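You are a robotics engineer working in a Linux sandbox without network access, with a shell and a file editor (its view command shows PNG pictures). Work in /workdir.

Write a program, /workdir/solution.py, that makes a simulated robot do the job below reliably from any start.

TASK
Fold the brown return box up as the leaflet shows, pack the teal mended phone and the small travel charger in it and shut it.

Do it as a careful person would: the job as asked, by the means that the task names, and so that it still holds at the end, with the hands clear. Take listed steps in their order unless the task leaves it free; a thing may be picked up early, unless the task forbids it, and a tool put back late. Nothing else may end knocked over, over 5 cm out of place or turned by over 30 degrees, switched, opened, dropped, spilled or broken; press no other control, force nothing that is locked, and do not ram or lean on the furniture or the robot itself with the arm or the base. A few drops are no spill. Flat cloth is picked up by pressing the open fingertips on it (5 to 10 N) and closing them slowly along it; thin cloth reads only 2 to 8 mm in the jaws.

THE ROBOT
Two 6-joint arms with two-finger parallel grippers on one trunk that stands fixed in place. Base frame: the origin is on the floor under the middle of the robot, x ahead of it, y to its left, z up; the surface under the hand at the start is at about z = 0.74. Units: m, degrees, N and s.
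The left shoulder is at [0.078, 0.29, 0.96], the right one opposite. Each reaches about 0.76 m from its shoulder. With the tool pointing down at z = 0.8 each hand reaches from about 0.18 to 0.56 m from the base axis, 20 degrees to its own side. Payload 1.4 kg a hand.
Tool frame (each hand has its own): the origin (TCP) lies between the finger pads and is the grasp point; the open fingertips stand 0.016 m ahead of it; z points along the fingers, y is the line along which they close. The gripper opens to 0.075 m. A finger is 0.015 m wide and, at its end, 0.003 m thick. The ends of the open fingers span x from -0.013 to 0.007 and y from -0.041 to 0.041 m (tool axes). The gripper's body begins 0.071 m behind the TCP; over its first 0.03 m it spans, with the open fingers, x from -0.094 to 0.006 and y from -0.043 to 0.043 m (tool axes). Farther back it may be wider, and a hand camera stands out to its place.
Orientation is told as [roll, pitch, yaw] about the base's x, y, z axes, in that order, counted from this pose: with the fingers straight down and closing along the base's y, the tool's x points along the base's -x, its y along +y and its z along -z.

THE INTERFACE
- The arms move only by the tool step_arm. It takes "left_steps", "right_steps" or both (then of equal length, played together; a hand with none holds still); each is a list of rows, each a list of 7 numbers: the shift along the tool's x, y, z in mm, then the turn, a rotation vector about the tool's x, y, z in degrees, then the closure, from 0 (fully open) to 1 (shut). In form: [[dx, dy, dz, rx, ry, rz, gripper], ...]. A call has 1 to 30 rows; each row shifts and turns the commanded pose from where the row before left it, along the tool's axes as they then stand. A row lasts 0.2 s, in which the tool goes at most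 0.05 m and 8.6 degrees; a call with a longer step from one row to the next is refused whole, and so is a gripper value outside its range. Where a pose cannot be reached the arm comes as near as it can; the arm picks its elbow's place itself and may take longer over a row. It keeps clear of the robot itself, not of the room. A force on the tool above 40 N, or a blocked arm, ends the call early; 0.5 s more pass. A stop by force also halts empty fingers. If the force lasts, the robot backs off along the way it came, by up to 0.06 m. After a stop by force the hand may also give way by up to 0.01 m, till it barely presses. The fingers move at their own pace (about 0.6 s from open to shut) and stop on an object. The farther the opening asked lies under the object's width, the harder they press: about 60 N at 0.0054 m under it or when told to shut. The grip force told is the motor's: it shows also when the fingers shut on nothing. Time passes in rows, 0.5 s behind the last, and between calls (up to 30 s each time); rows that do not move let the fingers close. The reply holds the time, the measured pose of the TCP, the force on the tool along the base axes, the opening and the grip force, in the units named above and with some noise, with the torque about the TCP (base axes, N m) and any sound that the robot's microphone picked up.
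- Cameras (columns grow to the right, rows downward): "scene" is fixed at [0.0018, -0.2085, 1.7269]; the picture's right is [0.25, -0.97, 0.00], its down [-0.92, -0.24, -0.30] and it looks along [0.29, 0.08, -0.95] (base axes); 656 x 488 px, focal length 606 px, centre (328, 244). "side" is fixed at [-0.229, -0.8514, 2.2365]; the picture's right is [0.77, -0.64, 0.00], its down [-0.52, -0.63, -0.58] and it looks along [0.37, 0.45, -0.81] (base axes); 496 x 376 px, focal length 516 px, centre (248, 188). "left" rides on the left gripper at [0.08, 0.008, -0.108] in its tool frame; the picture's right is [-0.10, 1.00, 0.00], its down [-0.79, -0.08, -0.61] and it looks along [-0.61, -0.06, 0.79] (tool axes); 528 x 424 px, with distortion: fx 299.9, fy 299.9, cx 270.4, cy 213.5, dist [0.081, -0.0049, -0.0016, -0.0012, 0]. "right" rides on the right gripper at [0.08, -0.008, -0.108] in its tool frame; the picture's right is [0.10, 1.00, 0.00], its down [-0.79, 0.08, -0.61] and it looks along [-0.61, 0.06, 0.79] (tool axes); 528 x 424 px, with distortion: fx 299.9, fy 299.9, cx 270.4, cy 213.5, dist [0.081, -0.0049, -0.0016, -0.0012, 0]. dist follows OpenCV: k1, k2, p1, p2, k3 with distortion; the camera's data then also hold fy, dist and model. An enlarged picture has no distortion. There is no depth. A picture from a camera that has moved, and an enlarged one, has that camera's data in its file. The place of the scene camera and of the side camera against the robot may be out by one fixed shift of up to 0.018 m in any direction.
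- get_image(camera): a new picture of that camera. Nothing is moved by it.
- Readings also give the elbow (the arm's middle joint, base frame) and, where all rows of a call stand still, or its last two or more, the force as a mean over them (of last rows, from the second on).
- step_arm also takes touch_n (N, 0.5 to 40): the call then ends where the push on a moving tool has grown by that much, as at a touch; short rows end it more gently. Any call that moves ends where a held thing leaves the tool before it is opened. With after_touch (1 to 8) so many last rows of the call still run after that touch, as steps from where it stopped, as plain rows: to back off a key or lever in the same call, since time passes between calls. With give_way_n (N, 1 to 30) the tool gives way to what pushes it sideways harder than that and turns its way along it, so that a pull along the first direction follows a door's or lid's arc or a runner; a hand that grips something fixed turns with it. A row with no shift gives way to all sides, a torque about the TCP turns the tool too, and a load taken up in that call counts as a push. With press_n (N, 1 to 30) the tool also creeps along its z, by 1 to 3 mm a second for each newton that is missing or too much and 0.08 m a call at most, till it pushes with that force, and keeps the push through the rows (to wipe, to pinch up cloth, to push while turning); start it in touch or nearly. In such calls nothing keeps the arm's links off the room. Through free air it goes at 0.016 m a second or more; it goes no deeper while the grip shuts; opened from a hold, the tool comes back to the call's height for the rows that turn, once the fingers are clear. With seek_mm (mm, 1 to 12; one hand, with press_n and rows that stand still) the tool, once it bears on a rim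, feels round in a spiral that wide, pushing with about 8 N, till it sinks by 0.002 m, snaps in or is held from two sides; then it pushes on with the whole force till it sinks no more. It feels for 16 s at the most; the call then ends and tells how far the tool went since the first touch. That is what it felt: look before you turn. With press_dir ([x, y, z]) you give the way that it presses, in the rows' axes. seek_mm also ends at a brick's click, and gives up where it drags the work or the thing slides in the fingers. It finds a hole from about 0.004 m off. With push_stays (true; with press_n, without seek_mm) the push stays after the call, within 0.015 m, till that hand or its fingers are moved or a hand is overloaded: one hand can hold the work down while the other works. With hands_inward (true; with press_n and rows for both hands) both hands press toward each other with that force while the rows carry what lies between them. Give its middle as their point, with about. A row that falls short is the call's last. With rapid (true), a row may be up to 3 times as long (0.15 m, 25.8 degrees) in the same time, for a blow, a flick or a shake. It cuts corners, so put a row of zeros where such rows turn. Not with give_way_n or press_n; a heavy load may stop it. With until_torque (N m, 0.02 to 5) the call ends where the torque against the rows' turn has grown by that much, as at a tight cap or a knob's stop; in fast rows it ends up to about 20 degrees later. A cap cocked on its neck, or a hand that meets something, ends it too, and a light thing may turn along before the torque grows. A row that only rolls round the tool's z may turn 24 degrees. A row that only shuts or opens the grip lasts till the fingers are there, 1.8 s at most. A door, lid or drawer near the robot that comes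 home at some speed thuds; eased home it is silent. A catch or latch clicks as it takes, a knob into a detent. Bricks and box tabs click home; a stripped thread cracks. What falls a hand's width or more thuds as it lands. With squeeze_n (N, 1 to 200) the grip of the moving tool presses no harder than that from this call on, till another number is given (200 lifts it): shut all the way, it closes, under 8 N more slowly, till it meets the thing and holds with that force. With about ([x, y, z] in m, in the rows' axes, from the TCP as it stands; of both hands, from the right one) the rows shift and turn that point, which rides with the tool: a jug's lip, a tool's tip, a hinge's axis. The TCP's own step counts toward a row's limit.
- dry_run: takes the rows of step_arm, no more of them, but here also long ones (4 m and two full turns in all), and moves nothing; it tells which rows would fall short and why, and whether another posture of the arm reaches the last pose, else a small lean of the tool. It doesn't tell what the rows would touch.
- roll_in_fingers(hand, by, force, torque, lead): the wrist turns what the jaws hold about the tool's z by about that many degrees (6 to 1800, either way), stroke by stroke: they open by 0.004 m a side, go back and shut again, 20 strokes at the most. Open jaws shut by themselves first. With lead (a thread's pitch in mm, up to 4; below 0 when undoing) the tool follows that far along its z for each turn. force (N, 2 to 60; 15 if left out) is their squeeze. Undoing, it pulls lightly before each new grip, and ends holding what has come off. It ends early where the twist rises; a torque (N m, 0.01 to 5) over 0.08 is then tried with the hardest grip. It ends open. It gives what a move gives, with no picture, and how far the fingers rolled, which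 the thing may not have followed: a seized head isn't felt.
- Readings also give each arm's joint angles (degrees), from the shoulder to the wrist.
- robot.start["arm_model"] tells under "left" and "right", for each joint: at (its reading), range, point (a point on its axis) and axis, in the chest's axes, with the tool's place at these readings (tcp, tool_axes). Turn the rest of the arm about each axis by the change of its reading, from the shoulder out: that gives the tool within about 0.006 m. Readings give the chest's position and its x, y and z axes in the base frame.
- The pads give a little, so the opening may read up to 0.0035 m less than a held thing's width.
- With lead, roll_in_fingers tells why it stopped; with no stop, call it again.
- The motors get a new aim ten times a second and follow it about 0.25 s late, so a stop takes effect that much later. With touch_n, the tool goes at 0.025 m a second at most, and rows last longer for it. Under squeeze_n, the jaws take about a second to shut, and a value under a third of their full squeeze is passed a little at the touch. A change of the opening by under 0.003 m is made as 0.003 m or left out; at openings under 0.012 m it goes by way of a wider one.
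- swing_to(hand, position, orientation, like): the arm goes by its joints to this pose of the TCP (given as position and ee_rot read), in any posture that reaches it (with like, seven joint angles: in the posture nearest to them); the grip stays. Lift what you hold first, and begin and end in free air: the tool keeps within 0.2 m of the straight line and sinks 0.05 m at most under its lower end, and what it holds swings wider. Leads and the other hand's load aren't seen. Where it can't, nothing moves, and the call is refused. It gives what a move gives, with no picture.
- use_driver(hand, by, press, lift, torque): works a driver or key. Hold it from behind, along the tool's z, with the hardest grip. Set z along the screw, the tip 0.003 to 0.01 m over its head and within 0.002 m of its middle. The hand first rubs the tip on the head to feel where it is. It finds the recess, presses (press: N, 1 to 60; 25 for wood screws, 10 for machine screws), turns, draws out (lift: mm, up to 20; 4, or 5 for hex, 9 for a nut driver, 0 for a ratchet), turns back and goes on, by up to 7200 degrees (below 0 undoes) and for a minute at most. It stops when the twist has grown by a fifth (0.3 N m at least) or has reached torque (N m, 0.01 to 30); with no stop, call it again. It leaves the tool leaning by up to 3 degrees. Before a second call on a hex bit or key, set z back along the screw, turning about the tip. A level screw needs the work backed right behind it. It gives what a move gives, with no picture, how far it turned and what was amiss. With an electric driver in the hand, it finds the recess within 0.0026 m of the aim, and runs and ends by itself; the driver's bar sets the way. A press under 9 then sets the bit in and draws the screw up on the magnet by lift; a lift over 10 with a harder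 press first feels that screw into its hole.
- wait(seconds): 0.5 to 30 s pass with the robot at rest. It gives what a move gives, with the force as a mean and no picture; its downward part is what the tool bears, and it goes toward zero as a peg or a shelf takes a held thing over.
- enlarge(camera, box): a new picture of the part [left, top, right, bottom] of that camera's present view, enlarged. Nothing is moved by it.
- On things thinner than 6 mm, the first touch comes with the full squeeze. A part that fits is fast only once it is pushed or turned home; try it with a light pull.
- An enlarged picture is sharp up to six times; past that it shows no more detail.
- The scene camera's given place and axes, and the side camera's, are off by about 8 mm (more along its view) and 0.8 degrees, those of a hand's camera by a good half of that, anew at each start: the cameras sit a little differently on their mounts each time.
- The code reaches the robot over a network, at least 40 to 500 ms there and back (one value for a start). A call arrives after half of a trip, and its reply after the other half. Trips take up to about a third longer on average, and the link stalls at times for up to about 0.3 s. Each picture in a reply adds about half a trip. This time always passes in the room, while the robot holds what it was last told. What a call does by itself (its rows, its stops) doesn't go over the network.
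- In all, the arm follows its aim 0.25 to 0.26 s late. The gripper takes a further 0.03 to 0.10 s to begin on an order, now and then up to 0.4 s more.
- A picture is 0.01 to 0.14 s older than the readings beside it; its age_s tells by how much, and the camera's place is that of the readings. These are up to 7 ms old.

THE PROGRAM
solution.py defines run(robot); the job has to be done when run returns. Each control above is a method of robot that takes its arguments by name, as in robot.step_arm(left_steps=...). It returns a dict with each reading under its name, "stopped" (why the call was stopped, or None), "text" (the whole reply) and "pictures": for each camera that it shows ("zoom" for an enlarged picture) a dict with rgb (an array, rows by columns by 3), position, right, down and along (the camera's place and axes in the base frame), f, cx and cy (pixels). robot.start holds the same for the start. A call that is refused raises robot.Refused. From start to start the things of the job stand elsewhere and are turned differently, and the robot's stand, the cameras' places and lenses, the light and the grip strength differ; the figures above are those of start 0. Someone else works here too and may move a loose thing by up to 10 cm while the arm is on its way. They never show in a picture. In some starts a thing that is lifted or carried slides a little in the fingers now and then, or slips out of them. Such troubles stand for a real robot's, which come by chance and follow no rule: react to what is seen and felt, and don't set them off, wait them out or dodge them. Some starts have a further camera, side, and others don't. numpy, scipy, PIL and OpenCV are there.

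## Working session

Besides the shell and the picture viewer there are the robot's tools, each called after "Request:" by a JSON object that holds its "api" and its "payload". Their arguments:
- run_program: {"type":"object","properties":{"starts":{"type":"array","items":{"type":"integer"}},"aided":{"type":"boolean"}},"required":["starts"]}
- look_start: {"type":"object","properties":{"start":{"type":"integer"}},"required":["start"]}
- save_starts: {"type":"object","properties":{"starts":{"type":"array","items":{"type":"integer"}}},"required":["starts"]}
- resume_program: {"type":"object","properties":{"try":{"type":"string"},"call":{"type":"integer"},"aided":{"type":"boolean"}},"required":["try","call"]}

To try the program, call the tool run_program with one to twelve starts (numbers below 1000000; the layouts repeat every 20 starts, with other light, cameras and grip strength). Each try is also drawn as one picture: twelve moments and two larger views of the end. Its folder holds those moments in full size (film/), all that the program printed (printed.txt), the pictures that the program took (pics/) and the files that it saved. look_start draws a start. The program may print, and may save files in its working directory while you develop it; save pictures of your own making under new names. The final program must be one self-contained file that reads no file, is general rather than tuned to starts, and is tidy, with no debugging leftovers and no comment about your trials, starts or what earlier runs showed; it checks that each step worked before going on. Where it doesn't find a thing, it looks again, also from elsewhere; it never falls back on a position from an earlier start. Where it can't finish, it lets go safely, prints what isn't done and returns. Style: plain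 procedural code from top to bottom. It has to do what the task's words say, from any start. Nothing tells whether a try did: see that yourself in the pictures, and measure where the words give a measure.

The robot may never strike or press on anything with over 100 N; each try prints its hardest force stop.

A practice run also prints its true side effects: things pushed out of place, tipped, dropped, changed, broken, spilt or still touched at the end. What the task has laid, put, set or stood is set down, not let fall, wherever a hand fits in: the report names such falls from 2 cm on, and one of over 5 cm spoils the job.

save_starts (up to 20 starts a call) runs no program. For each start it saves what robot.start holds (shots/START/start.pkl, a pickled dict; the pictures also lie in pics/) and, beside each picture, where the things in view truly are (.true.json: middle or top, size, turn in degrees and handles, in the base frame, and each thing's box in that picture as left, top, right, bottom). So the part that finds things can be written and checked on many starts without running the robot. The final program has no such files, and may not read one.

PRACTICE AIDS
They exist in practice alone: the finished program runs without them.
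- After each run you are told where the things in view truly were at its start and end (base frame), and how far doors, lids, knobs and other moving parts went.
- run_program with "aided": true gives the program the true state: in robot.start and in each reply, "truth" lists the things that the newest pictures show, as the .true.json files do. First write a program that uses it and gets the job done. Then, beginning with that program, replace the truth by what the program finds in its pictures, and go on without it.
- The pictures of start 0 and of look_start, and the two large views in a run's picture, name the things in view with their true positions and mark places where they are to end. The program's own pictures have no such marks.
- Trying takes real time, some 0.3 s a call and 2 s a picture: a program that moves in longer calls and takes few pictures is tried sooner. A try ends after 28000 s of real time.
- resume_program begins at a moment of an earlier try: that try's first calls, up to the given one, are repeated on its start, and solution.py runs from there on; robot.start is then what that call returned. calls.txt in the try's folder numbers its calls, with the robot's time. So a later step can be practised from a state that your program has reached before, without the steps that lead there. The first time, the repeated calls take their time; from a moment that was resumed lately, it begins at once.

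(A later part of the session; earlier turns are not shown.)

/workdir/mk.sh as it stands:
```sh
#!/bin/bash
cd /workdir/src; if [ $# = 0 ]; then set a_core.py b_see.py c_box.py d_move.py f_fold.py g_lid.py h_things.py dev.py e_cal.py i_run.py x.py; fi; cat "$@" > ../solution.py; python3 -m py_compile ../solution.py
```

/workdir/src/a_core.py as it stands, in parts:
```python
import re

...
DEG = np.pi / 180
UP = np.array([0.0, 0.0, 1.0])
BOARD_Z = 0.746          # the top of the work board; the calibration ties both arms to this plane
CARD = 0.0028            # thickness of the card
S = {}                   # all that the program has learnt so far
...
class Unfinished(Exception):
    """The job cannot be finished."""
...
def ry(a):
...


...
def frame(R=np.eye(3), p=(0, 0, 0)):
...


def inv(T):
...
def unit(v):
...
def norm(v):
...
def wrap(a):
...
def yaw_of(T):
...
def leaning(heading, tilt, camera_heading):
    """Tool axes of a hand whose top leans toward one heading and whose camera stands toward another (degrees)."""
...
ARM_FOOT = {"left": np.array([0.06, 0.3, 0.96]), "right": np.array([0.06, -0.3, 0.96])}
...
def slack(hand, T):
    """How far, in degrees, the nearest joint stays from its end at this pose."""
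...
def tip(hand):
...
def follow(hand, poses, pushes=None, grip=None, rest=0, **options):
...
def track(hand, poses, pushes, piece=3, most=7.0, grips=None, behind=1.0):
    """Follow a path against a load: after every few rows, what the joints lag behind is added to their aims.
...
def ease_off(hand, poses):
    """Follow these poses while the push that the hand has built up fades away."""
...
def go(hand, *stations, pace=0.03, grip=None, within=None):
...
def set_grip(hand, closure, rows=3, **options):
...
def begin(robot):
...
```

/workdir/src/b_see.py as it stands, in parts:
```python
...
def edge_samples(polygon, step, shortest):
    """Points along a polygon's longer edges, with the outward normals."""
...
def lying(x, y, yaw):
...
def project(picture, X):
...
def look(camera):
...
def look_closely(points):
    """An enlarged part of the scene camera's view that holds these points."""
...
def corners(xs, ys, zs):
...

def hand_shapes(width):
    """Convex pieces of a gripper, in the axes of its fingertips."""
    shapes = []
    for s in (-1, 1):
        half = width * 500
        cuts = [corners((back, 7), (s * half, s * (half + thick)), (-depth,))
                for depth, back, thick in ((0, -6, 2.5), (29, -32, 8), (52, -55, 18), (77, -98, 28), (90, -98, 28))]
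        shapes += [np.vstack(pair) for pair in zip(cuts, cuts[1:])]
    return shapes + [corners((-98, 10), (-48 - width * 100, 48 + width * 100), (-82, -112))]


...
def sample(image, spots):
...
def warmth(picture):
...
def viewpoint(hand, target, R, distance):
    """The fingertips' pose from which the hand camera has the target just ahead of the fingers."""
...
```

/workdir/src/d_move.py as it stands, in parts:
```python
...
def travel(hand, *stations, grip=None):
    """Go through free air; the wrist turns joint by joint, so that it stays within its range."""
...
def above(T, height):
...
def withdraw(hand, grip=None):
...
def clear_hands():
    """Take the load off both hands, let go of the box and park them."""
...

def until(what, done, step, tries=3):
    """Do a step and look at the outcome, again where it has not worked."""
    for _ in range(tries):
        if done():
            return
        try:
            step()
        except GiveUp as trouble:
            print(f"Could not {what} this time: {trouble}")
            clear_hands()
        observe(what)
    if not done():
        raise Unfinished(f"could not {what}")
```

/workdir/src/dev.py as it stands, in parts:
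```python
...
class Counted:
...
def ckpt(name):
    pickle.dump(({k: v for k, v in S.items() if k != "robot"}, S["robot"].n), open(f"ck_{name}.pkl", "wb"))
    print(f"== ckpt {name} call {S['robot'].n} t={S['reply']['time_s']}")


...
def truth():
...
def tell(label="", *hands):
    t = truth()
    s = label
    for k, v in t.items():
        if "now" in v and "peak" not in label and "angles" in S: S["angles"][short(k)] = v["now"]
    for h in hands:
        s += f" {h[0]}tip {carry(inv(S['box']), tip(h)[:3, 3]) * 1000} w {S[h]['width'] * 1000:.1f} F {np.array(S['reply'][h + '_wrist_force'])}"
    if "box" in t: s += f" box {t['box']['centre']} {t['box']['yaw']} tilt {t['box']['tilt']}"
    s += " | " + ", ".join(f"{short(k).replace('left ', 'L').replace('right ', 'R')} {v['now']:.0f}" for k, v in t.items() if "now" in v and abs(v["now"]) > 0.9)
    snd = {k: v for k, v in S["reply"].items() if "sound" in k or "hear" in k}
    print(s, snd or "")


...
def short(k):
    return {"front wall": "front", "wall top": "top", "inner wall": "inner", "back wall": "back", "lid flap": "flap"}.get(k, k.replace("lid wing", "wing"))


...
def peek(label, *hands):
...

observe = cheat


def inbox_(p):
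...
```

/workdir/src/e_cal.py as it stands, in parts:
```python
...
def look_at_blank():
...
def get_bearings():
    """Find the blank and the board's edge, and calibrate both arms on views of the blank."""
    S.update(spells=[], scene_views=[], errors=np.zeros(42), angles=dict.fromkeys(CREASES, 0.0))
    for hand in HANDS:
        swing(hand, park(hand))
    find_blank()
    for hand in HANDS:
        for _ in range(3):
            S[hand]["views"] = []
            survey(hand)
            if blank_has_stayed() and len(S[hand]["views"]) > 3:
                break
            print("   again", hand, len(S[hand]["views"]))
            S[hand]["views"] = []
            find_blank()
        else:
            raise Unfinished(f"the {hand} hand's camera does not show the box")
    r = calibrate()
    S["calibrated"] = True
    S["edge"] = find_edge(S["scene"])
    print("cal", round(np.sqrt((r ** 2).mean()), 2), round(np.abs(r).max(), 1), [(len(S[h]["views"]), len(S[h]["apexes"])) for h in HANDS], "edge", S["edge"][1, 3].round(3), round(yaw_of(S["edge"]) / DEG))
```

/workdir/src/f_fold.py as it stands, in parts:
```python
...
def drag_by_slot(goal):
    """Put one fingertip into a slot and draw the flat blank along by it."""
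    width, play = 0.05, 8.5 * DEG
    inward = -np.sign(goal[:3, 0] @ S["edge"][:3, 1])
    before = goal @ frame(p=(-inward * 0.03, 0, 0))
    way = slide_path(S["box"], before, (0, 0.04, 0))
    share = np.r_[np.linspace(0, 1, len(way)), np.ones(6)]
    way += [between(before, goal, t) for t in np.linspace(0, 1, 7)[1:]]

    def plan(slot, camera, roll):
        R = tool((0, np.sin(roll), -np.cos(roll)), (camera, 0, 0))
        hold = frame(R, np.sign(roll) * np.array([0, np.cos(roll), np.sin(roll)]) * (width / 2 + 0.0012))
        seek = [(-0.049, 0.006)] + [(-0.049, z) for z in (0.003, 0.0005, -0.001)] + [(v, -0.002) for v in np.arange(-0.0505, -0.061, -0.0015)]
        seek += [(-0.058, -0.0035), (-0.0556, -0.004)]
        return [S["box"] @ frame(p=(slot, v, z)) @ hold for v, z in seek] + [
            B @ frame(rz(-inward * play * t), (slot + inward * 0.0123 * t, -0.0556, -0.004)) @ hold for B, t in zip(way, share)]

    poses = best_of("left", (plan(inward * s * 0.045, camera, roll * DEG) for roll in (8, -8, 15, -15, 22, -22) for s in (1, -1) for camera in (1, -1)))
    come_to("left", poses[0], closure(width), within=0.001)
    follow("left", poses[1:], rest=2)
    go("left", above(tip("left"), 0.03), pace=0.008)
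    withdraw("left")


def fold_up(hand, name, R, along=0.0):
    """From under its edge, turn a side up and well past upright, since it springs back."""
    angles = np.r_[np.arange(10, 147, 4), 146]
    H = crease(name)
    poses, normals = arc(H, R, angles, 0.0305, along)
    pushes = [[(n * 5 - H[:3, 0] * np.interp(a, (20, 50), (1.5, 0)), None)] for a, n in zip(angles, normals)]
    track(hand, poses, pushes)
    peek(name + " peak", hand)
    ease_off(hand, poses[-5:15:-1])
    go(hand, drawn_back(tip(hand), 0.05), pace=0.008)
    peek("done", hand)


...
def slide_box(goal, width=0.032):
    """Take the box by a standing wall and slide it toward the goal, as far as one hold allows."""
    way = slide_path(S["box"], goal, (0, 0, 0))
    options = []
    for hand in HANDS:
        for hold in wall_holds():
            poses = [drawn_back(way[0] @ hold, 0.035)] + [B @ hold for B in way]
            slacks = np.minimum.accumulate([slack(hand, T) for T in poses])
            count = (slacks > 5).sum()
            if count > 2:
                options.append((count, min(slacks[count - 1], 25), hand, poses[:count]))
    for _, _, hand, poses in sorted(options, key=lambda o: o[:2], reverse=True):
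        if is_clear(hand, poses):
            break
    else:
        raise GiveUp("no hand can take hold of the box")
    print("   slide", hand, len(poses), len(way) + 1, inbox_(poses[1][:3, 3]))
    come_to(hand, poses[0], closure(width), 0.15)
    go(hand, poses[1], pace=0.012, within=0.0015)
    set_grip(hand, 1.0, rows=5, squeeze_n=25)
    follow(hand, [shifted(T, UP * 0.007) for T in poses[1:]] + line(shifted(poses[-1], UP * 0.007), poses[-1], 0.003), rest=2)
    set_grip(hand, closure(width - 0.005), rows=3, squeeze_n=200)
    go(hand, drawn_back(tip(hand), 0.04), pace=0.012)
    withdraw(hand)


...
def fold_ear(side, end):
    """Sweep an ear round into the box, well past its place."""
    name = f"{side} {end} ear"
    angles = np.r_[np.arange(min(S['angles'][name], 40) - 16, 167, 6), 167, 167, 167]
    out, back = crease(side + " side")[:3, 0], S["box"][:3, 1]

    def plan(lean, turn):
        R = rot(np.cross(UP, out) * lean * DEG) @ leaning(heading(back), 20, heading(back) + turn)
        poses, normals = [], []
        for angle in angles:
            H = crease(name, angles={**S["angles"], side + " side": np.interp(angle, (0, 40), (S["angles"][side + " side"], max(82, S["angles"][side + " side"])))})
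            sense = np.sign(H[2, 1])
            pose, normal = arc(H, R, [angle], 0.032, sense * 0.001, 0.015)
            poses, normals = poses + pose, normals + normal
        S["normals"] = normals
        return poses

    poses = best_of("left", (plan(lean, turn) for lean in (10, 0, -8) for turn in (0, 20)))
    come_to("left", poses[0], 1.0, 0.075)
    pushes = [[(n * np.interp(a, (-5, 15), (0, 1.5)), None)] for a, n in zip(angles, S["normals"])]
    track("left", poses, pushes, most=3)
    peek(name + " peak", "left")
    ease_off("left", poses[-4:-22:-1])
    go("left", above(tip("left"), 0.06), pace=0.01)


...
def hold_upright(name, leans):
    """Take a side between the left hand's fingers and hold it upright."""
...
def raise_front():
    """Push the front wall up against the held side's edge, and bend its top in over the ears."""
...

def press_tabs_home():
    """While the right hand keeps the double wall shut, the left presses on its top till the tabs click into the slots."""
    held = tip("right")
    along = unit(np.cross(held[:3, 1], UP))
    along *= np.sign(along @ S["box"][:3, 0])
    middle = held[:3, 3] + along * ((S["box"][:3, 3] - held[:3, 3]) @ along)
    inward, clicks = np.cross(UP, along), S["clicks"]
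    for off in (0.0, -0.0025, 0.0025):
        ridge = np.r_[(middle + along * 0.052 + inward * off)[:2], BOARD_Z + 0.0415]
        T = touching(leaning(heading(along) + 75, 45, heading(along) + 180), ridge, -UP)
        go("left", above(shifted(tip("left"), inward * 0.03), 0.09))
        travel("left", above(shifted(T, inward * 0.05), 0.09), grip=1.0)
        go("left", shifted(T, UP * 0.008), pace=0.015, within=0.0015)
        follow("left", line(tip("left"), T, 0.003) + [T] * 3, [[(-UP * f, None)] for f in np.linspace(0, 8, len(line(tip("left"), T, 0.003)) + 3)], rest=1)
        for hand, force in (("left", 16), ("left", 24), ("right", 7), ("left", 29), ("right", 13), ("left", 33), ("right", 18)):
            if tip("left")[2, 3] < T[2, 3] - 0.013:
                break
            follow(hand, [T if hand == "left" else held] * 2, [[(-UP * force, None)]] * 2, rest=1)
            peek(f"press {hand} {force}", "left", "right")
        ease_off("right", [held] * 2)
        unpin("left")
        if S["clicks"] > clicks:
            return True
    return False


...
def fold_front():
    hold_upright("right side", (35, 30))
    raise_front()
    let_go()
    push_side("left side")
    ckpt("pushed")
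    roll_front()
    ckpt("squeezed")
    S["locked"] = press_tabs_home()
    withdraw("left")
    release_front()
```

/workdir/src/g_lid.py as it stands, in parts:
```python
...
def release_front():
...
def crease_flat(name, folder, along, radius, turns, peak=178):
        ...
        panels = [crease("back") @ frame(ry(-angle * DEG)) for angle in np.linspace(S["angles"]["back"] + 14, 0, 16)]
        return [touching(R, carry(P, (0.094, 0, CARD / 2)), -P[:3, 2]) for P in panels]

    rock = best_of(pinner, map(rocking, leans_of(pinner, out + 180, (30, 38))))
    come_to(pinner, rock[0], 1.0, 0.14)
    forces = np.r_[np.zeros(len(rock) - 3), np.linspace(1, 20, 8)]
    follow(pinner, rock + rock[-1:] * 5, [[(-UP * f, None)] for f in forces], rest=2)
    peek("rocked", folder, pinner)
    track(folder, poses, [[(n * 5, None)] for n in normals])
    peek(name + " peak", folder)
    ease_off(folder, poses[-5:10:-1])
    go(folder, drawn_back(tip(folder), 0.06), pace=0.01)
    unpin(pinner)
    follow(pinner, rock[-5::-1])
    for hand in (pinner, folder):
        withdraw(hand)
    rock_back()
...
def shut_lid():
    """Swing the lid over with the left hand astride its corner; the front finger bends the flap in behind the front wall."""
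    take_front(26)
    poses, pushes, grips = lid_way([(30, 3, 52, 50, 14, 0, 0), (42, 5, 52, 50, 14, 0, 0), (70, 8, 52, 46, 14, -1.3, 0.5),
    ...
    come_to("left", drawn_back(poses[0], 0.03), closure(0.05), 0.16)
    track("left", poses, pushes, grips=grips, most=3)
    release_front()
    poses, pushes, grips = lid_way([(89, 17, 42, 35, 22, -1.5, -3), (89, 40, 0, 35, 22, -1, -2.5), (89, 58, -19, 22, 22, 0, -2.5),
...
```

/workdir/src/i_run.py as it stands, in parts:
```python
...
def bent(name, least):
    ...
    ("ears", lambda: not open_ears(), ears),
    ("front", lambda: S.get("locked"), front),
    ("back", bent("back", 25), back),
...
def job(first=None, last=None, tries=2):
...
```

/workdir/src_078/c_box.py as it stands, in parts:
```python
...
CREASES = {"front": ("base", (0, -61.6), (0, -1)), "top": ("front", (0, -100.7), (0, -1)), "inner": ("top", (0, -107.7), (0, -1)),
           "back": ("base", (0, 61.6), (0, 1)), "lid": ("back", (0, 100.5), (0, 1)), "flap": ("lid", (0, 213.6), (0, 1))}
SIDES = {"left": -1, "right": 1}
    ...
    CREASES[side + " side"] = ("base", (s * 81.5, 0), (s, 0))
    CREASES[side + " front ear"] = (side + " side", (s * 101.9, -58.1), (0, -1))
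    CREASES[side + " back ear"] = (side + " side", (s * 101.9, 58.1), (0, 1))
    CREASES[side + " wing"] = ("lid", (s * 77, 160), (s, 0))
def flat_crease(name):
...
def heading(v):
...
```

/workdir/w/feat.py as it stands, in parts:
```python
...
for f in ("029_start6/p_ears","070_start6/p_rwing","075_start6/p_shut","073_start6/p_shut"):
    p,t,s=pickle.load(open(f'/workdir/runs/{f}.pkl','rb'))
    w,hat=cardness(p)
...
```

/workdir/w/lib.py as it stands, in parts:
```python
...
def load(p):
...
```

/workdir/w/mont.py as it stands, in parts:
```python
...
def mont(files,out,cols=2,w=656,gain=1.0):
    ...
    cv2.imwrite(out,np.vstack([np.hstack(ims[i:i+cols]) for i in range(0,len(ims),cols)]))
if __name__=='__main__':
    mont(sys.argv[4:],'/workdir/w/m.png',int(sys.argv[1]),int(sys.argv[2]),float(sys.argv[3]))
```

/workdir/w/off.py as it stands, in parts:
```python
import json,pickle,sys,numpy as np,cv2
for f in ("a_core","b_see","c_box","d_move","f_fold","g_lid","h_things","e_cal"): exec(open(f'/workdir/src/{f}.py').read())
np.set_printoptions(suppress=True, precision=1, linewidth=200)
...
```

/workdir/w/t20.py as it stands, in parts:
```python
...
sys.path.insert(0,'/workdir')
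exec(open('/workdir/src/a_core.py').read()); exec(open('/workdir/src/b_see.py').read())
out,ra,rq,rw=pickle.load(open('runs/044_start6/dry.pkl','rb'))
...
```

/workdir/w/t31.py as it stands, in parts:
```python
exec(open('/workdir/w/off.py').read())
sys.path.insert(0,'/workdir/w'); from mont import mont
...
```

View /workdir/w/m.png

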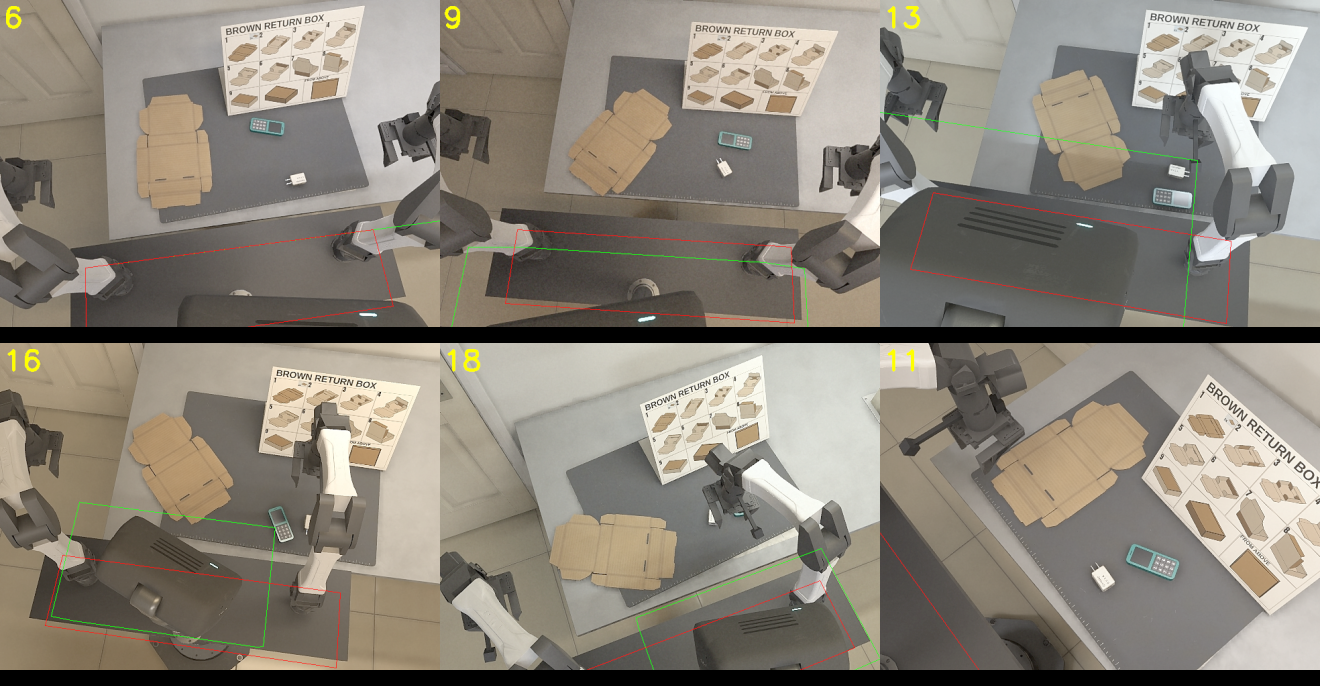

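```bash
cd /workdir; cat > src/c_fit.py <<'E'


# ---------------------------------------------------------------- seeing the box as it is folded

def mirrored(half):
    return half + [(-u, v) for u, v in half[::-1]]


PANELS = {"base": mirrored([(81.5, -61.6), (81.5, 61.6)]), "front": mirrored([(83.3, -100.7), (83.3, -61.6)]),
          "top": mirrored([(79, -107.7), (79, -100.7)]), "inner": mirrored([(60.5, -148.3), (75.8, -145.3), (78.7, -107.7)]),
          "back": mirrored([(82, 61.6), (82, 100.5)]), "lid": mirrored([(78.3, 100.5), (78.3, 213.6)]),
          "flap": mirrored([(72.3, 213.6), (60.5, 245.3)])}
for side, s in SIDES.items():
    for part, shape in {"side": [(81.5, -59), (121, -59), (121, 59), (81.5, 59)],
                        "front ear": [(84.8, -109.3), (109.3, -109.3), (119, -89.5), (119, -58.1), (84.8, -58.1)],
                        "back ear": [(85, 58.1), (119, 58.1), (119, 85), (109, 105), (85, 105)],
                        "wing": [(77, 107), (88.3, 111.3), (99, 123), (108.4, 141), (108.4, 195.5), (77, 208.5)]}.items():
        PANELS[f"{side} {part}"] = [(s * u, v) for u, v in shape[::s]]
CORNERS = np.array([shape + shape[-1:] * (6 - len(shape)) for shape in PANELS.values()]) / 1000
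SLABS = np.concatenate([np.pad(CORNERS, ((0, 0), (0, 0), (0, 1)), constant_values=z) for z in (-CARD / 2, CARD / 2)], 1)
OUTWARD = (np.roll(CORNERS, -1, 1) - CORNERS)[..., ::-1] * (1, -1)
HINGES = {name: (flat_crease(name), inv(flat_crease(name))) for name in CREASES}


def ribbon_samples():
    """Points on the cut edges that show the card's flutes, with their normals and their panels' numbers."""
    samples = [(i, point, normal) for i, name in enumerate(PANELS) if " " in name
               for point, normal in zip(*edge_samples(np.array(PANELS[name]) / 1000, 0.003, 0.015)) if normal[0] * np.sign(point[0]) > 0.8]
    owners, points, normals = map(np.array, zip(*samples))
    return owners, np.c_[points, 0 * owners], np.c_[normals, 0 * owners]


RIBBON_PANELS, RIBBON_POINTS, RIBBON_NORMALS = ribbon_samples()


def panel_moves(state):
    moves = {"base": lying(state["x"] / 1000, state["y"] / 1000, state["yaw"] * DEG)}
    for name, (parent, _, _) in CREASES.items():
        moves[name] = moves[parent] @ HINGES[name][0] @ frame(ry(-state[name] * DEG)) @ HINGES[name][1]
    return np.array([moves[name] for name in PANELS])


def slab_corners(moves):
    return SLABS @ moves[:, :3, :3].transpose(0, 2, 1) + moves[:, None, :3, 3]


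def silhouette(picture, moves):
    mask = np.zeros(picture["rgb"].shape[:2], np.uint8)
    for spots in np.int32(np.clip(project(picture, slab_corners(moves)), -4000, 4000) * 16):
        cv2.fillConvexPoly(mask, cv2.convexHull(spots), 1, shift=4)
    return mask


def ribbons(picture, moves):
    """Where the cut edges fall in the picture, and how squarely each shows; 0 where a panel hides it."""
    R, eye = moves[:, :3, :3], picture["pose"][:3, 3]
    X = np.einsum("nij,nj->ni", R[RIBBON_PANELS], RIBBON_POINTS) + moves[RIBBON_PANELS, :3, 3]
    facing = np.einsum("nij,nj->ni", R[RIBBON_PANELS], RIBBON_NORMALS) @ unit(eye - X[0])
    start, end = (X - moves[:, None, :3, 3]) @ R, (eye - moves[:, None, :3, 3]) @ R
    share = start[..., 2:] / (start[..., 2:] - end[..., 2:])
    hits = (start + share * (end - start))[..., :2]
    inside = (hits @ OUTWARD.transpose(0, 2, 1) <= (CORNERS * OUTWARD).sum(2)[:, None]).all(2)
    covered = (inside & (share[..., 0] > 0.002 / norm(eye - X[0])) & (share[..., 0] < 1)).any(0)
    return project(picture, X), np.clip(1.6 * facing - 0.4, 0, 1) * ~covered


def read_card(picture):
    """Add to a picture its grain (mm per pixel), and how much each pixel looks like card and like a cut edge."""
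    grain = 1000 * norm(picture["pose"][:3, 3] - S["box"][:3, 3]) / picture["f"]
    warm = warmth(picture)
    grey = np.percentile(warm[~picture["hidden"]], 25)
    brown = np.percentile(warm[~picture["hidden"]], 97)
    card = np.clip((warm - (grey + 0.6 * (brown - grey))) / (0.15 * (brown - grey)), -1, 1)
    body = np.zeros(card.shape, np.uint8)
    for shape in BODY if "hand" not in picture else ():
        cv2.fillConvexPoly(body, cv2.convexHull(np.int32(np.clip(project(picture, shape), -9000, 9000))), 1)
    card = np.where((body > 0) & (card < 0), 0.3 * card, card) * ~picture["hidden"]
    light = cv2.GaussianBlur(np.log(picture["rgb"][..., 0].astype(np.float32) + 8), (0, 0), 0.55 / grain)
    slope_x, slope_y = (cv2.Sobel(light, -1, *order, scale=1 / (8 * grain)) for order in ((1, 0), (0, 1)))
    a, b, c = (cv2.GaussianBlur(part, (0, 0), 1.3 / grain) for part in (slope_x ** 2, slope_x * slope_y, slope_y ** 2))
    flutes = np.sqrt(np.maximum((a + c) / 2 - np.hypot((a - c) / 2, b), 0))
    flutes *= cv2.dilate(np.uint8(card > 0), np.ones((int(6 / grain) | 1,) * 2, np.uint8))
    flutes = np.minimum(flutes / max(np.percentile(flutes[flutes > 0], 98.5), 0.04), 1.3)
    picture.update(grain=grain, card=np.float32(card), flutes=np.float32(flutes), unsure=picture["hidden"] | (body > 0))
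    return picture


def agreement(pictures, state):
    """How well the box in this state explains the pictures, in square millimetres."""
    moves, total = panel_moves(state), 0.0
    for picture in pictures:
        mask = silhouette(picture, moves)
        spots, facing = ribbons(picture, moves)
        total += cv2.mean(picture["card"], mask)[0] * cv2.countNonZero(mask) * picture["grain"] ** 2
        total += 24 * facing @ np.nan_to_num(sample(picture["flutes"], spots[None])[0] - 0.25)
    return total


def shift_roughly(picture, state, turns):
    """The best place for the box's silhouette anywhere in the picture, turned by one of these angles."""
    step = max(1, round(3 / picture["grain"]))
    card = cv2.blur(picture["card"], (step, step))[::step, ::step]
    size = [2 * n for n in card.shape]
    spectrum, best = np.fft.rfft2(card, size), (-np.inf,)
    for turn in turns:
        mask = silhouette(picture, panel_moves({**state, "yaw": state["yaw"] + turn}))[::step, ::step]
        scores = np.fft.irfft2(spectrum * np.fft.rfft2(mask, size).conj(), size)
        best = max(best, (scores.max(), turn, np.unravel_index(scores.argmax(), size)))
    shift = step * ((np.array(best[2]) + card.shape) % size - card.shape)[::-1]
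    middle = np.array([state["x"], state["y"], 1000 * BOARD_Z + 15]) / 1000
    slopes = project(picture, middle + np.eye(3)[:2] / 1000) - project(picture, middle)
    dx, dy = np.linalg.solve(slopes.T, shift)
    return {**state, "x": state["x"] + dx, "y": state["y"] + dy, "yaw": state["yaw"] + best[1]}


def fit_state(pictures, state, groups):
    """Search each group of creases through all their angles, and polish the pose and all angles in smaller and smaller steps."""
    expected = dict(state)

    def merit(state):
        return agreement(pictures, state) - sum(0.8 * min(abs(state[name] - expected[name]), 25) for name in CREASES)

    def polish(state, steps):
        best = merit(state)
        for step in steps:
            for name in ["x", "y", "yaw"] + [name for name in CREASES if state[name] > 0]:
                for sense in (1, -1):
                    while True:
                        trial = {**state, name: state[name] + sense * step * {"x": 1, "y": 1, "yaw": 0.5}.get(name, 2)}
                        score = merit(trial)
                        if score <= best or name in CREASES and not 0 <= trial[name] < 125:
                            break
                        state, best = trial, score
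        return state

    state = polish(state, (2, 1))
    for group in groups:
        grid = itertools.product(range(0, 116, 3 * len(group) + len(group) // 3 * 5), repeat=len(group))
        state = max([state] + [{**state, **dict(zip(group, angles))} for angles in grid], key=merit)
    return polish(state, (2, 1, 1, 0.5, 0.5, 0.25))


def outline_match(picture, state):
    """The share of the box's outline that has card just inside and none just outside, and the share that is in view."""
    mask = silhouette(picture, panel_moves(state))
    inside, outside = (cv2.distanceTransform(m, cv2.DIST_L2, 3) * picture["grain"] for m in (mask, 1 - mask))
    rim, ring = (inside > 2.5) & (inside < 5), (outside > 2) & (outside < 4.5)
    seen = ~picture["unsure"]
    wrong = (rim & seen & (picture["card"] < 0)).sum() + (ring & seen & (picture["card"] > 0)).sum()
    return 1 - 2 * wrong / (((rim | ring) & seen).sum() + 1), ((rim | ring) & seen).sum() / ((rim | ring).sum() + 1)


def box_state():
    return {**S["angles"], "x": S["box"][0, 3] * 1000, "y": S["box"][1, 3] * 1000, "yaw": yaw_of(S["box"]) / DEG}
E
sed -i 's/^import re$/import itertools\nimport re/' src/a_core.py
python3 - <<'E'
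p='/workdir/src/b_see.py'; s=open(p).read()
s=s.replace('''def hand_shapes(width):''','''BODY = [corners((-80, 75), (-130, 130), (1480,)), corners((-90, 170), (-450, 450), (860,))]     # the robot's head and shelf


def hand_shapes(width):''')
open(p,'w').write(s)
E
sed -i 's/"c_box",/"c_box","c_fit",/' w/off.py w/lib.py; sed -i 's/c_box.py d_move/c_box.py c_fit.py d_move/' mk.sh
cat > w/t32.py <<'E'
exec(open('/workdir/w/off.py').read())
sys.path.insert(0,'/workdir/w'); from mont import mont
import time
def short(k):
    return {"front wall": "front", "wall top": "top", "inner wall": "inner", "back wall": "back", "lid flap": "flap"}.get(k, k.replace("lid wing", "wing"))
def draw(p,st,im=None):
    im=p['rgb'][...,::-1].copy() if im is None else im
    m=panel_moves(st); k=2
    im=cv2.resize(im,None,fx=k,fy=k,interpolation=cv2.INTER_CUBIC)
    cs,_=cv2.findContours(silhouette(p,m),cv2.RETR_EXTERNAL,cv2.CHAIN_APPROX_NONE)
    cv2.polylines(im,[c*k for c in cs],True,(0,255,0),1)
    for s_,f in zip(*ribbons(p,m)):
        if f>0: cv2.circle(im,tuple(np.int32(s_*k+k/2)),1,(0,0,255),-1)
    c=project(p,slab_corners(m)).reshape(-1,2)*k; a=np.maximum(c.min(0)-25,0).astype(int); b=(c.max(0)+25).astype(int)
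    return im[a[1]:b[1],a[0]:b[0]]
if __name__=='__main__':
  ims=[]
  for f in sys.argv[1:]:
    p,t,s=pickle.load(open(f'/workdir/runs/{f}.pkl','rb')); S.update(s)
    t0=time.time(); read_card(p); st=box_state(); true=dict(st)
    st=shift_roughly(p,{**st,'x':st['x']+12,'y':st['y']-9,'yaw':st['yaw']+5},range(-15,16,3))
    groups=[(n,) for n in CREASES if true[n]>20 and n not in('front','top','inner')]
    st=fit_state([p],st,groups)
    print(f,f'{time.time()-t0:.1f}s',np.array(outline_match(p,st))*100,np.array([st[k]-true[k] for k in ('x','y','yaw')]),{k.replace('left ','L').replace('right ','R'):(round(st[k]),round(true[k])) for k in CREASES if abs(st[k]-true[k])>3 and k in map(short,t)})
    ims+=[draw(p,st),draw(p,st,np.repeat(np.uint8(np.clip(p['flutes'],0,1)*200+(p['card']>0)*50)[...,None],3,2))]
  mont(ims,'/workdir/w/m.png',4,380,1.0)
E
python3 w/t32.py 079_start6/p_0207_second 029_start6/p_ears 058_start6/p_back 078_start6/p_shut 070_start6/p_rwing 076_start6/p_in_charger
```

```text
079_start6/p_0207_second 0.2s [ 75.1 100. ] [-0.3  1.7  0.5] {'Lside': (74, 70)}
029_start6/p_ears 0.3s [ 98.4 100. ] [-1.6  0.8 -0. ] {'Lwing': (7, 1)}
058_start6/p_back 0.4s [100. 100.] [-0.6 -0.5 -0. ] {}
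078_start6/p_shut 0.4s [ 99.9 100. ] [-0.6 -0.4  0. ] {'lid': (89, 93), 'Rback ear': (124, 89)}
070_start6/p_rwing 0.4s [ 99.5 100. ] [-2.  -0.6  0.2] {}
076_start6/p_in_charger 0.4s [100. 100.] [-1.6 -0.6 -0.5] {}
```

View /workdir/w/m.png

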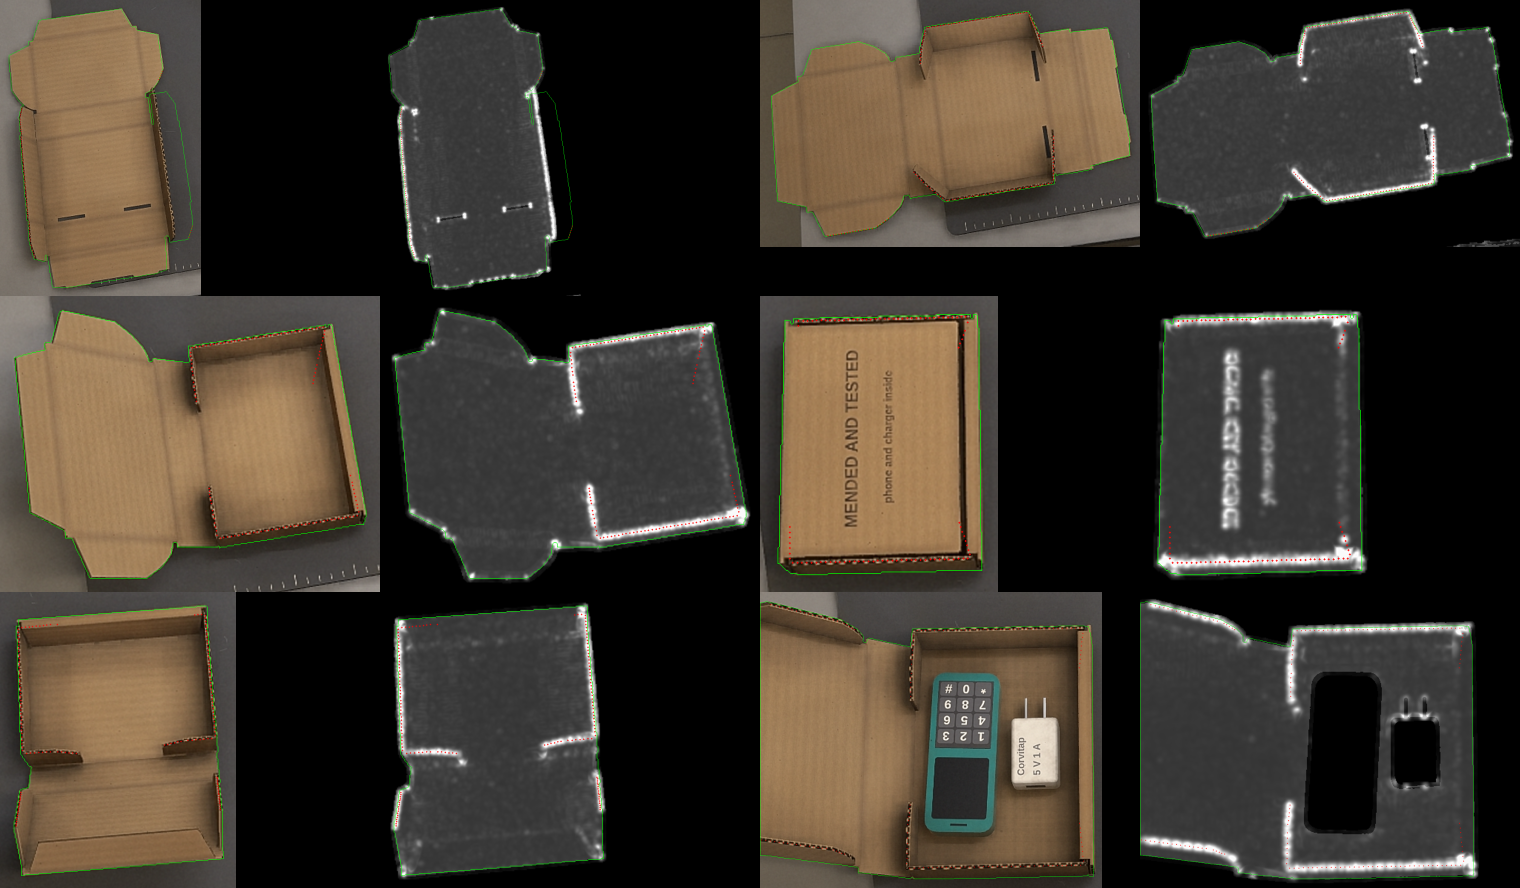

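```bash
cd /workdir; python3 - <<'E'
p='src/c_fit.py'; s=open(p).read()
s=s.replace("share[..., 0] > 0.002 / norm(eye - X[0])","share[..., 0] > 1e-4")
s=s.replace('''    expected = dict(state)

    def merit(state):
        return agreement(pictures, state) - sum(0.8 * min(abs(state[name] - expected[name]), 25) for name in CREASES)
''','''    expected = dict(state)
    searched = {name for group in groups for name in group}
    free = [name for name in CREASES if name in searched or state[name] > 15 and name not in S["caught"]]

    def merit(state):
        return agreement(pictures, state) - sum(min(abs(state[name] - expected[name]), 20) * (1.5 if name in searched else 3) for name in free)
''')
s=s.replace('''["x", "y", "yaw"] + [name for name in CREASES if state[name] > 0]''','''["x", "y", "yaw"] + free''')
open(p,'w').write(s)

p='src/d_move.py'; s=open(p).read()
a=s.index('def until(')
s=s[:a]+'''def expect(angles, *groups):
    """Note the angles that a step should leave behind, and which creases have to be searched for afterwards."""
    S["angles"].update(angles)
    S["touched"] += groups or [(name,) for name in angles]


def look_at_box(states, margin):
    X = np.vstack([slab_corners(panel_moves(state)).reshape(-1, 3) for state in states])
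    return read_card(look_closely(np.vstack([X + d for d in corners((-margin, margin), (-margin, margin), (0,))])))


def look_from_above(state, hand):
    middle = slab_corners(panel_moves(state)).mean((0, 1))
    way = heading(middle - ARM_FOOT[hand])
    views = [viewpoint(hand, middle, leaning(way + 180, tilt, way + 180), 0.34) for tilt in (0, 10, 20, 30, 40)]
    T = max(views, key=lambda T: min(slack(hand, T), 8))
    travel(hand, T, grip=0.0)
    follow(hand, [T] * 2)
    picture = read_card(look(hand))
    withdraw(hand)
    return picture


def observe(before):
    """Find the box as the last step should have left it, or as it was before; look farther and from elsewhere if need be."""
    guesses, helpers = [box_state(), before], []
    for margin, hand in ((25, None), (150, None), (25, "left"), (150, None), (25, "right")):
        picture = look_at_box(guesses, margin)
        if hand and (helpers or outline_match(picture, guesses[0])[0] < 0.9 or outline_match(picture, guesses[0])[1] < 0.7):
            helpers = [look_from_above(guesses[0], hand)]
        turns = range(-24, 25, 3) if margin < 100 else range(-180, 180, 5)
        pictures = [picture] + helpers * (margin < 100)
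        states = [fit_state(pictures, shift_roughly(picture, guess, turns), S["touched"]) for guess in guesses]
        state = max(states, key=lambda state: agreement(pictures, state) + 40 * (state is states[0]))
        match, seen = outline_match(picture, state)
        report(pictures, state, match, seen)
        if margin < 100 and match > 0.9 and (seen > 0.7 or helpers):
            S["box"] = lying(state["x"] / 1000, state["y"] / 1000, state["yaw"] * DEG)
            S["angles"], S["touched"] = {name: state[name] for name in CREASES}, []
            return
        guesses = [{**guess, "x": state["x"], "y": state["y"], "yaw": state["yaw"]} for guess in [state] + guesses[:1]]
        if margin > 100:
            S["touched"] += [(name,) for name in CREASES if name not in S["caught"] and (name,) not in S["touched"]]
    raise Unfinished("the box is not to be made out")


def until(what, done, step, tries=3):
    """Do a step and look at the outcome, again where it has not worked."""
    for _ in range(tries):
        if done():
            return
        S["before"] = box_state()
        try:
            step()
        except GiveUp as trouble:
            print(f"Could not {what} this time: {trouble}")
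            clear_hands()
        S["what"] = what
        observe(S["before"])
        S["before"] = box_state()
    if not done():
        raise Unfinished(f"could not {what}")
'''
open(p,'w').write(s)

p='src/dev.py'; s=open(p).read()
s+='''

def abbr(k):
    return k.replace("left ", "L").replace("right ", "R").replace(" ear", "E").replace("front", "fr").replace("back", "bk")


def report(pictures, state, match, seen):
    t = truth()
    n = S["robot"].n
    line = f"{n} {S.get('what')}: m{match * 100:.0f}/{seen * 100:.0f} at {state['x']:.0f},{state['y']:.0f},{state['yaw']:.0f}"
    if "box" in t and "gauge" in S:
        T = S["gauge"] @ lying(*t["box"]["centre"][:2], t["box"]["yaw"] * DEG)
        line += f" err {state['x'] - T[0, 3] * 1000:.0f},{state['y'] - T[1, 3] * 1000:.0f},{wrap(state['yaw'] * DEG - yaw_of(T)) / DEG:.0f}"
        if t["box"]["tilt"]: line += f" TILT {t['box']['tilt']}"
    now = {short(k): v["now"] for k, v in t.items() if "now" in v}
    old = S.get("before", state)
    for k in CREASES:
        off = k in now and abs(now[k] - state[k]) > 4
        if off or abs(state[k] - old[k]) > 6:
            line += f" {abbr(k)} {state[k]:.0f}" + (f"({now[k]:.0f}{'!' * off})" if k in now else "")
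    print(line)
    for i, p in enumerate(pictures):
        name = f"{n:04d}_{i}_" + re.sub(r"\\W", "_", str(S.get("what")))[:12]
        p = {k: v for k, v in p.items() if k not in ("card", "flutes", "unsure")}
        pickle.dump((p, t, dict({k: S[k] for k in ("box", "angles", "gauge", "touched", "caught", "before") if k in S}, state=state)), open(f"p_{name}.pkl", "wb"))
        cv2.imwrite(f"p_{name}.png", p["rgb"][..., ::-1])


def gauge():
    look_at_blank()
    t = truth()
    if "box" in t: S["gauge"] = S["box"] @ inv(lying(*t["box"]["centre"][:2], t["box"]["yaw"] * DEG))
'''
s=s.replace("observe = cheat\n","")
s=s.replace('''        if "now" in v and "peak" not in label and "angles" in S: S["angles"][short(k)] = v["now"]\n''','''        pass\n''')
s=s.replace('''    print(f"== ckpt {name} call {S['robot'].n} t={S['reply']['time_s']}")''','''    open("ck.txt", "a").write(f"{name} {S['robot'].n}\\n")''')
s=s.replace('''{short(k).replace('left ', 'L').replace('right ', 'R')} {v['now']:.0f}" for k, v in t.items() if "now" in v and abs(v["now"]) > 0.9)''','''{abbr(short(k))} {v['now']:.0f}" for k, v in t.items() if "now" in v and abs(v["now"]) > 2.9)''')
open(p,'w').write(s)

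p='src/e_cal.py'; s=open(p).read()
s=s.replace("angles=dict.fromkeys(CREASES, 0.0))","angles=dict.fromkeys(CREASES, 0.0), touched=[], caught=set())")
open(p,'w').write(s)

p='src/f_fold.py'; s=open(p).read()
s=s.replace('''    follow("left", poses[1:], rest=2)
    go("left", above(tip("left"), 0.03), pace=0.008)''','''    S["box"] = goal
    follow("left", poses[1:], rest=2)
    go("left", above(tip("left"), 0.03), pace=0.008)''')
s=s.replace('''    track(hand, poses, pushes)
    peek(name + " peak", hand)
    ease_off(hand, poses[-5:15:-1])''','''    expect({name: 70})
    track(hand, poses, pushes)
    peek(name + " peak", hand)
    ease_off(hand, poses[-5:15:-1])''')
s=s.replace('''    set_grip(hand, 1.0, rows=5, squeeze_n=25)
''','''    set_grip(hand, 1.0, rows=5, squeeze_n=25)
    S["box"] = way[len(poses) - 2]
''')
s=s.replace('''    track("left", poses, pushes, most=3)
    peek(name + " peak", "left")''','''    expect({name: 88})
    track("left", poses, pushes, most=3)
    peek(name + " peak", "left")''')
s=s.replace('''    hold_upright("right side", (35, 30))
    raise_front()''','''    S["clicks"] = 0
    expect({}, ("front", "top", "inner"), *((f"{side} {part}",) for side in SIDES for part in ("side", "front ear")))
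    hold_upright("right side", (35, 30))
    raise_front()''')
s=s.replace('''    S["locked"] = press_tabs_home()
    withdraw("left")''','''    press_tabs_home()
    locked = {"front": 90, "top": 89, "inner": 91, "left side": 89, "right side": 89, "left front ear": 90, "right front ear": 90}
    S["angles"].update(locked)
    if S["clicks"]:
        S["caught"], S["touched"] = set(locked), []
    withdraw("left")''')
s=s.replace('''    inward, clicks = np.cross(UP, along), S["clicks"]''','''    inward = np.cross(UP, along)''')
s=s.replace('''        if S["clicks"] > clicks:
            return True
    return False''','''        if S["clicks"] >= 2:
            return''')
s=s.replace('''    print("   slide", hand, len(poses), len(way) + 1, inbox_(poses[1][:3, 3]))\n''','')
open(p,'w').write(s)

p='src/g_lid.py'; s=open(p).read()
s=s.replace('''    follow("left", poses[1:], rest=2)
    peek("back up"''','''    expect({"back": 40}, ("back", "lid"))
    follow("left", poses[1:], rest=2)
    peek("back up"''')
s=s.replace('''    track(folder, poses, [[(n * 5, None)] for n in normals])''','''    expect({name: 76 if name == "flap" else 91}, ("back", "lid"), (name,))
    track(folder, poses, [[(n * 5, None)] for n in normals])''')
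s=s.replace('''    track("left", poses, pushes, grips=grips, most=3)
    release_front()''','''    expect({"back": 88, "lid": 92, "flap": 86}, ("back", "lid"))
    track("left", poses, pushes, grips=grips, most=3)
    release_front()''')
open(p,'w').write(s)
p='src/i_run.py'; s=open(p).read()
s=s.replace('''lambda: S.get("locked"), front''','''bent("front", 84), front''')
open(p,'w').write(s)
E
cat > src/x.py <<'E'


def run(robot):
    begin(Counted(robot))
    S["peeks"] = ["squeezed"]
    get_bearings()
    gauge()
    ckpt("cal")
    job()
E
./mk.sh
```

```text
(no output)
```

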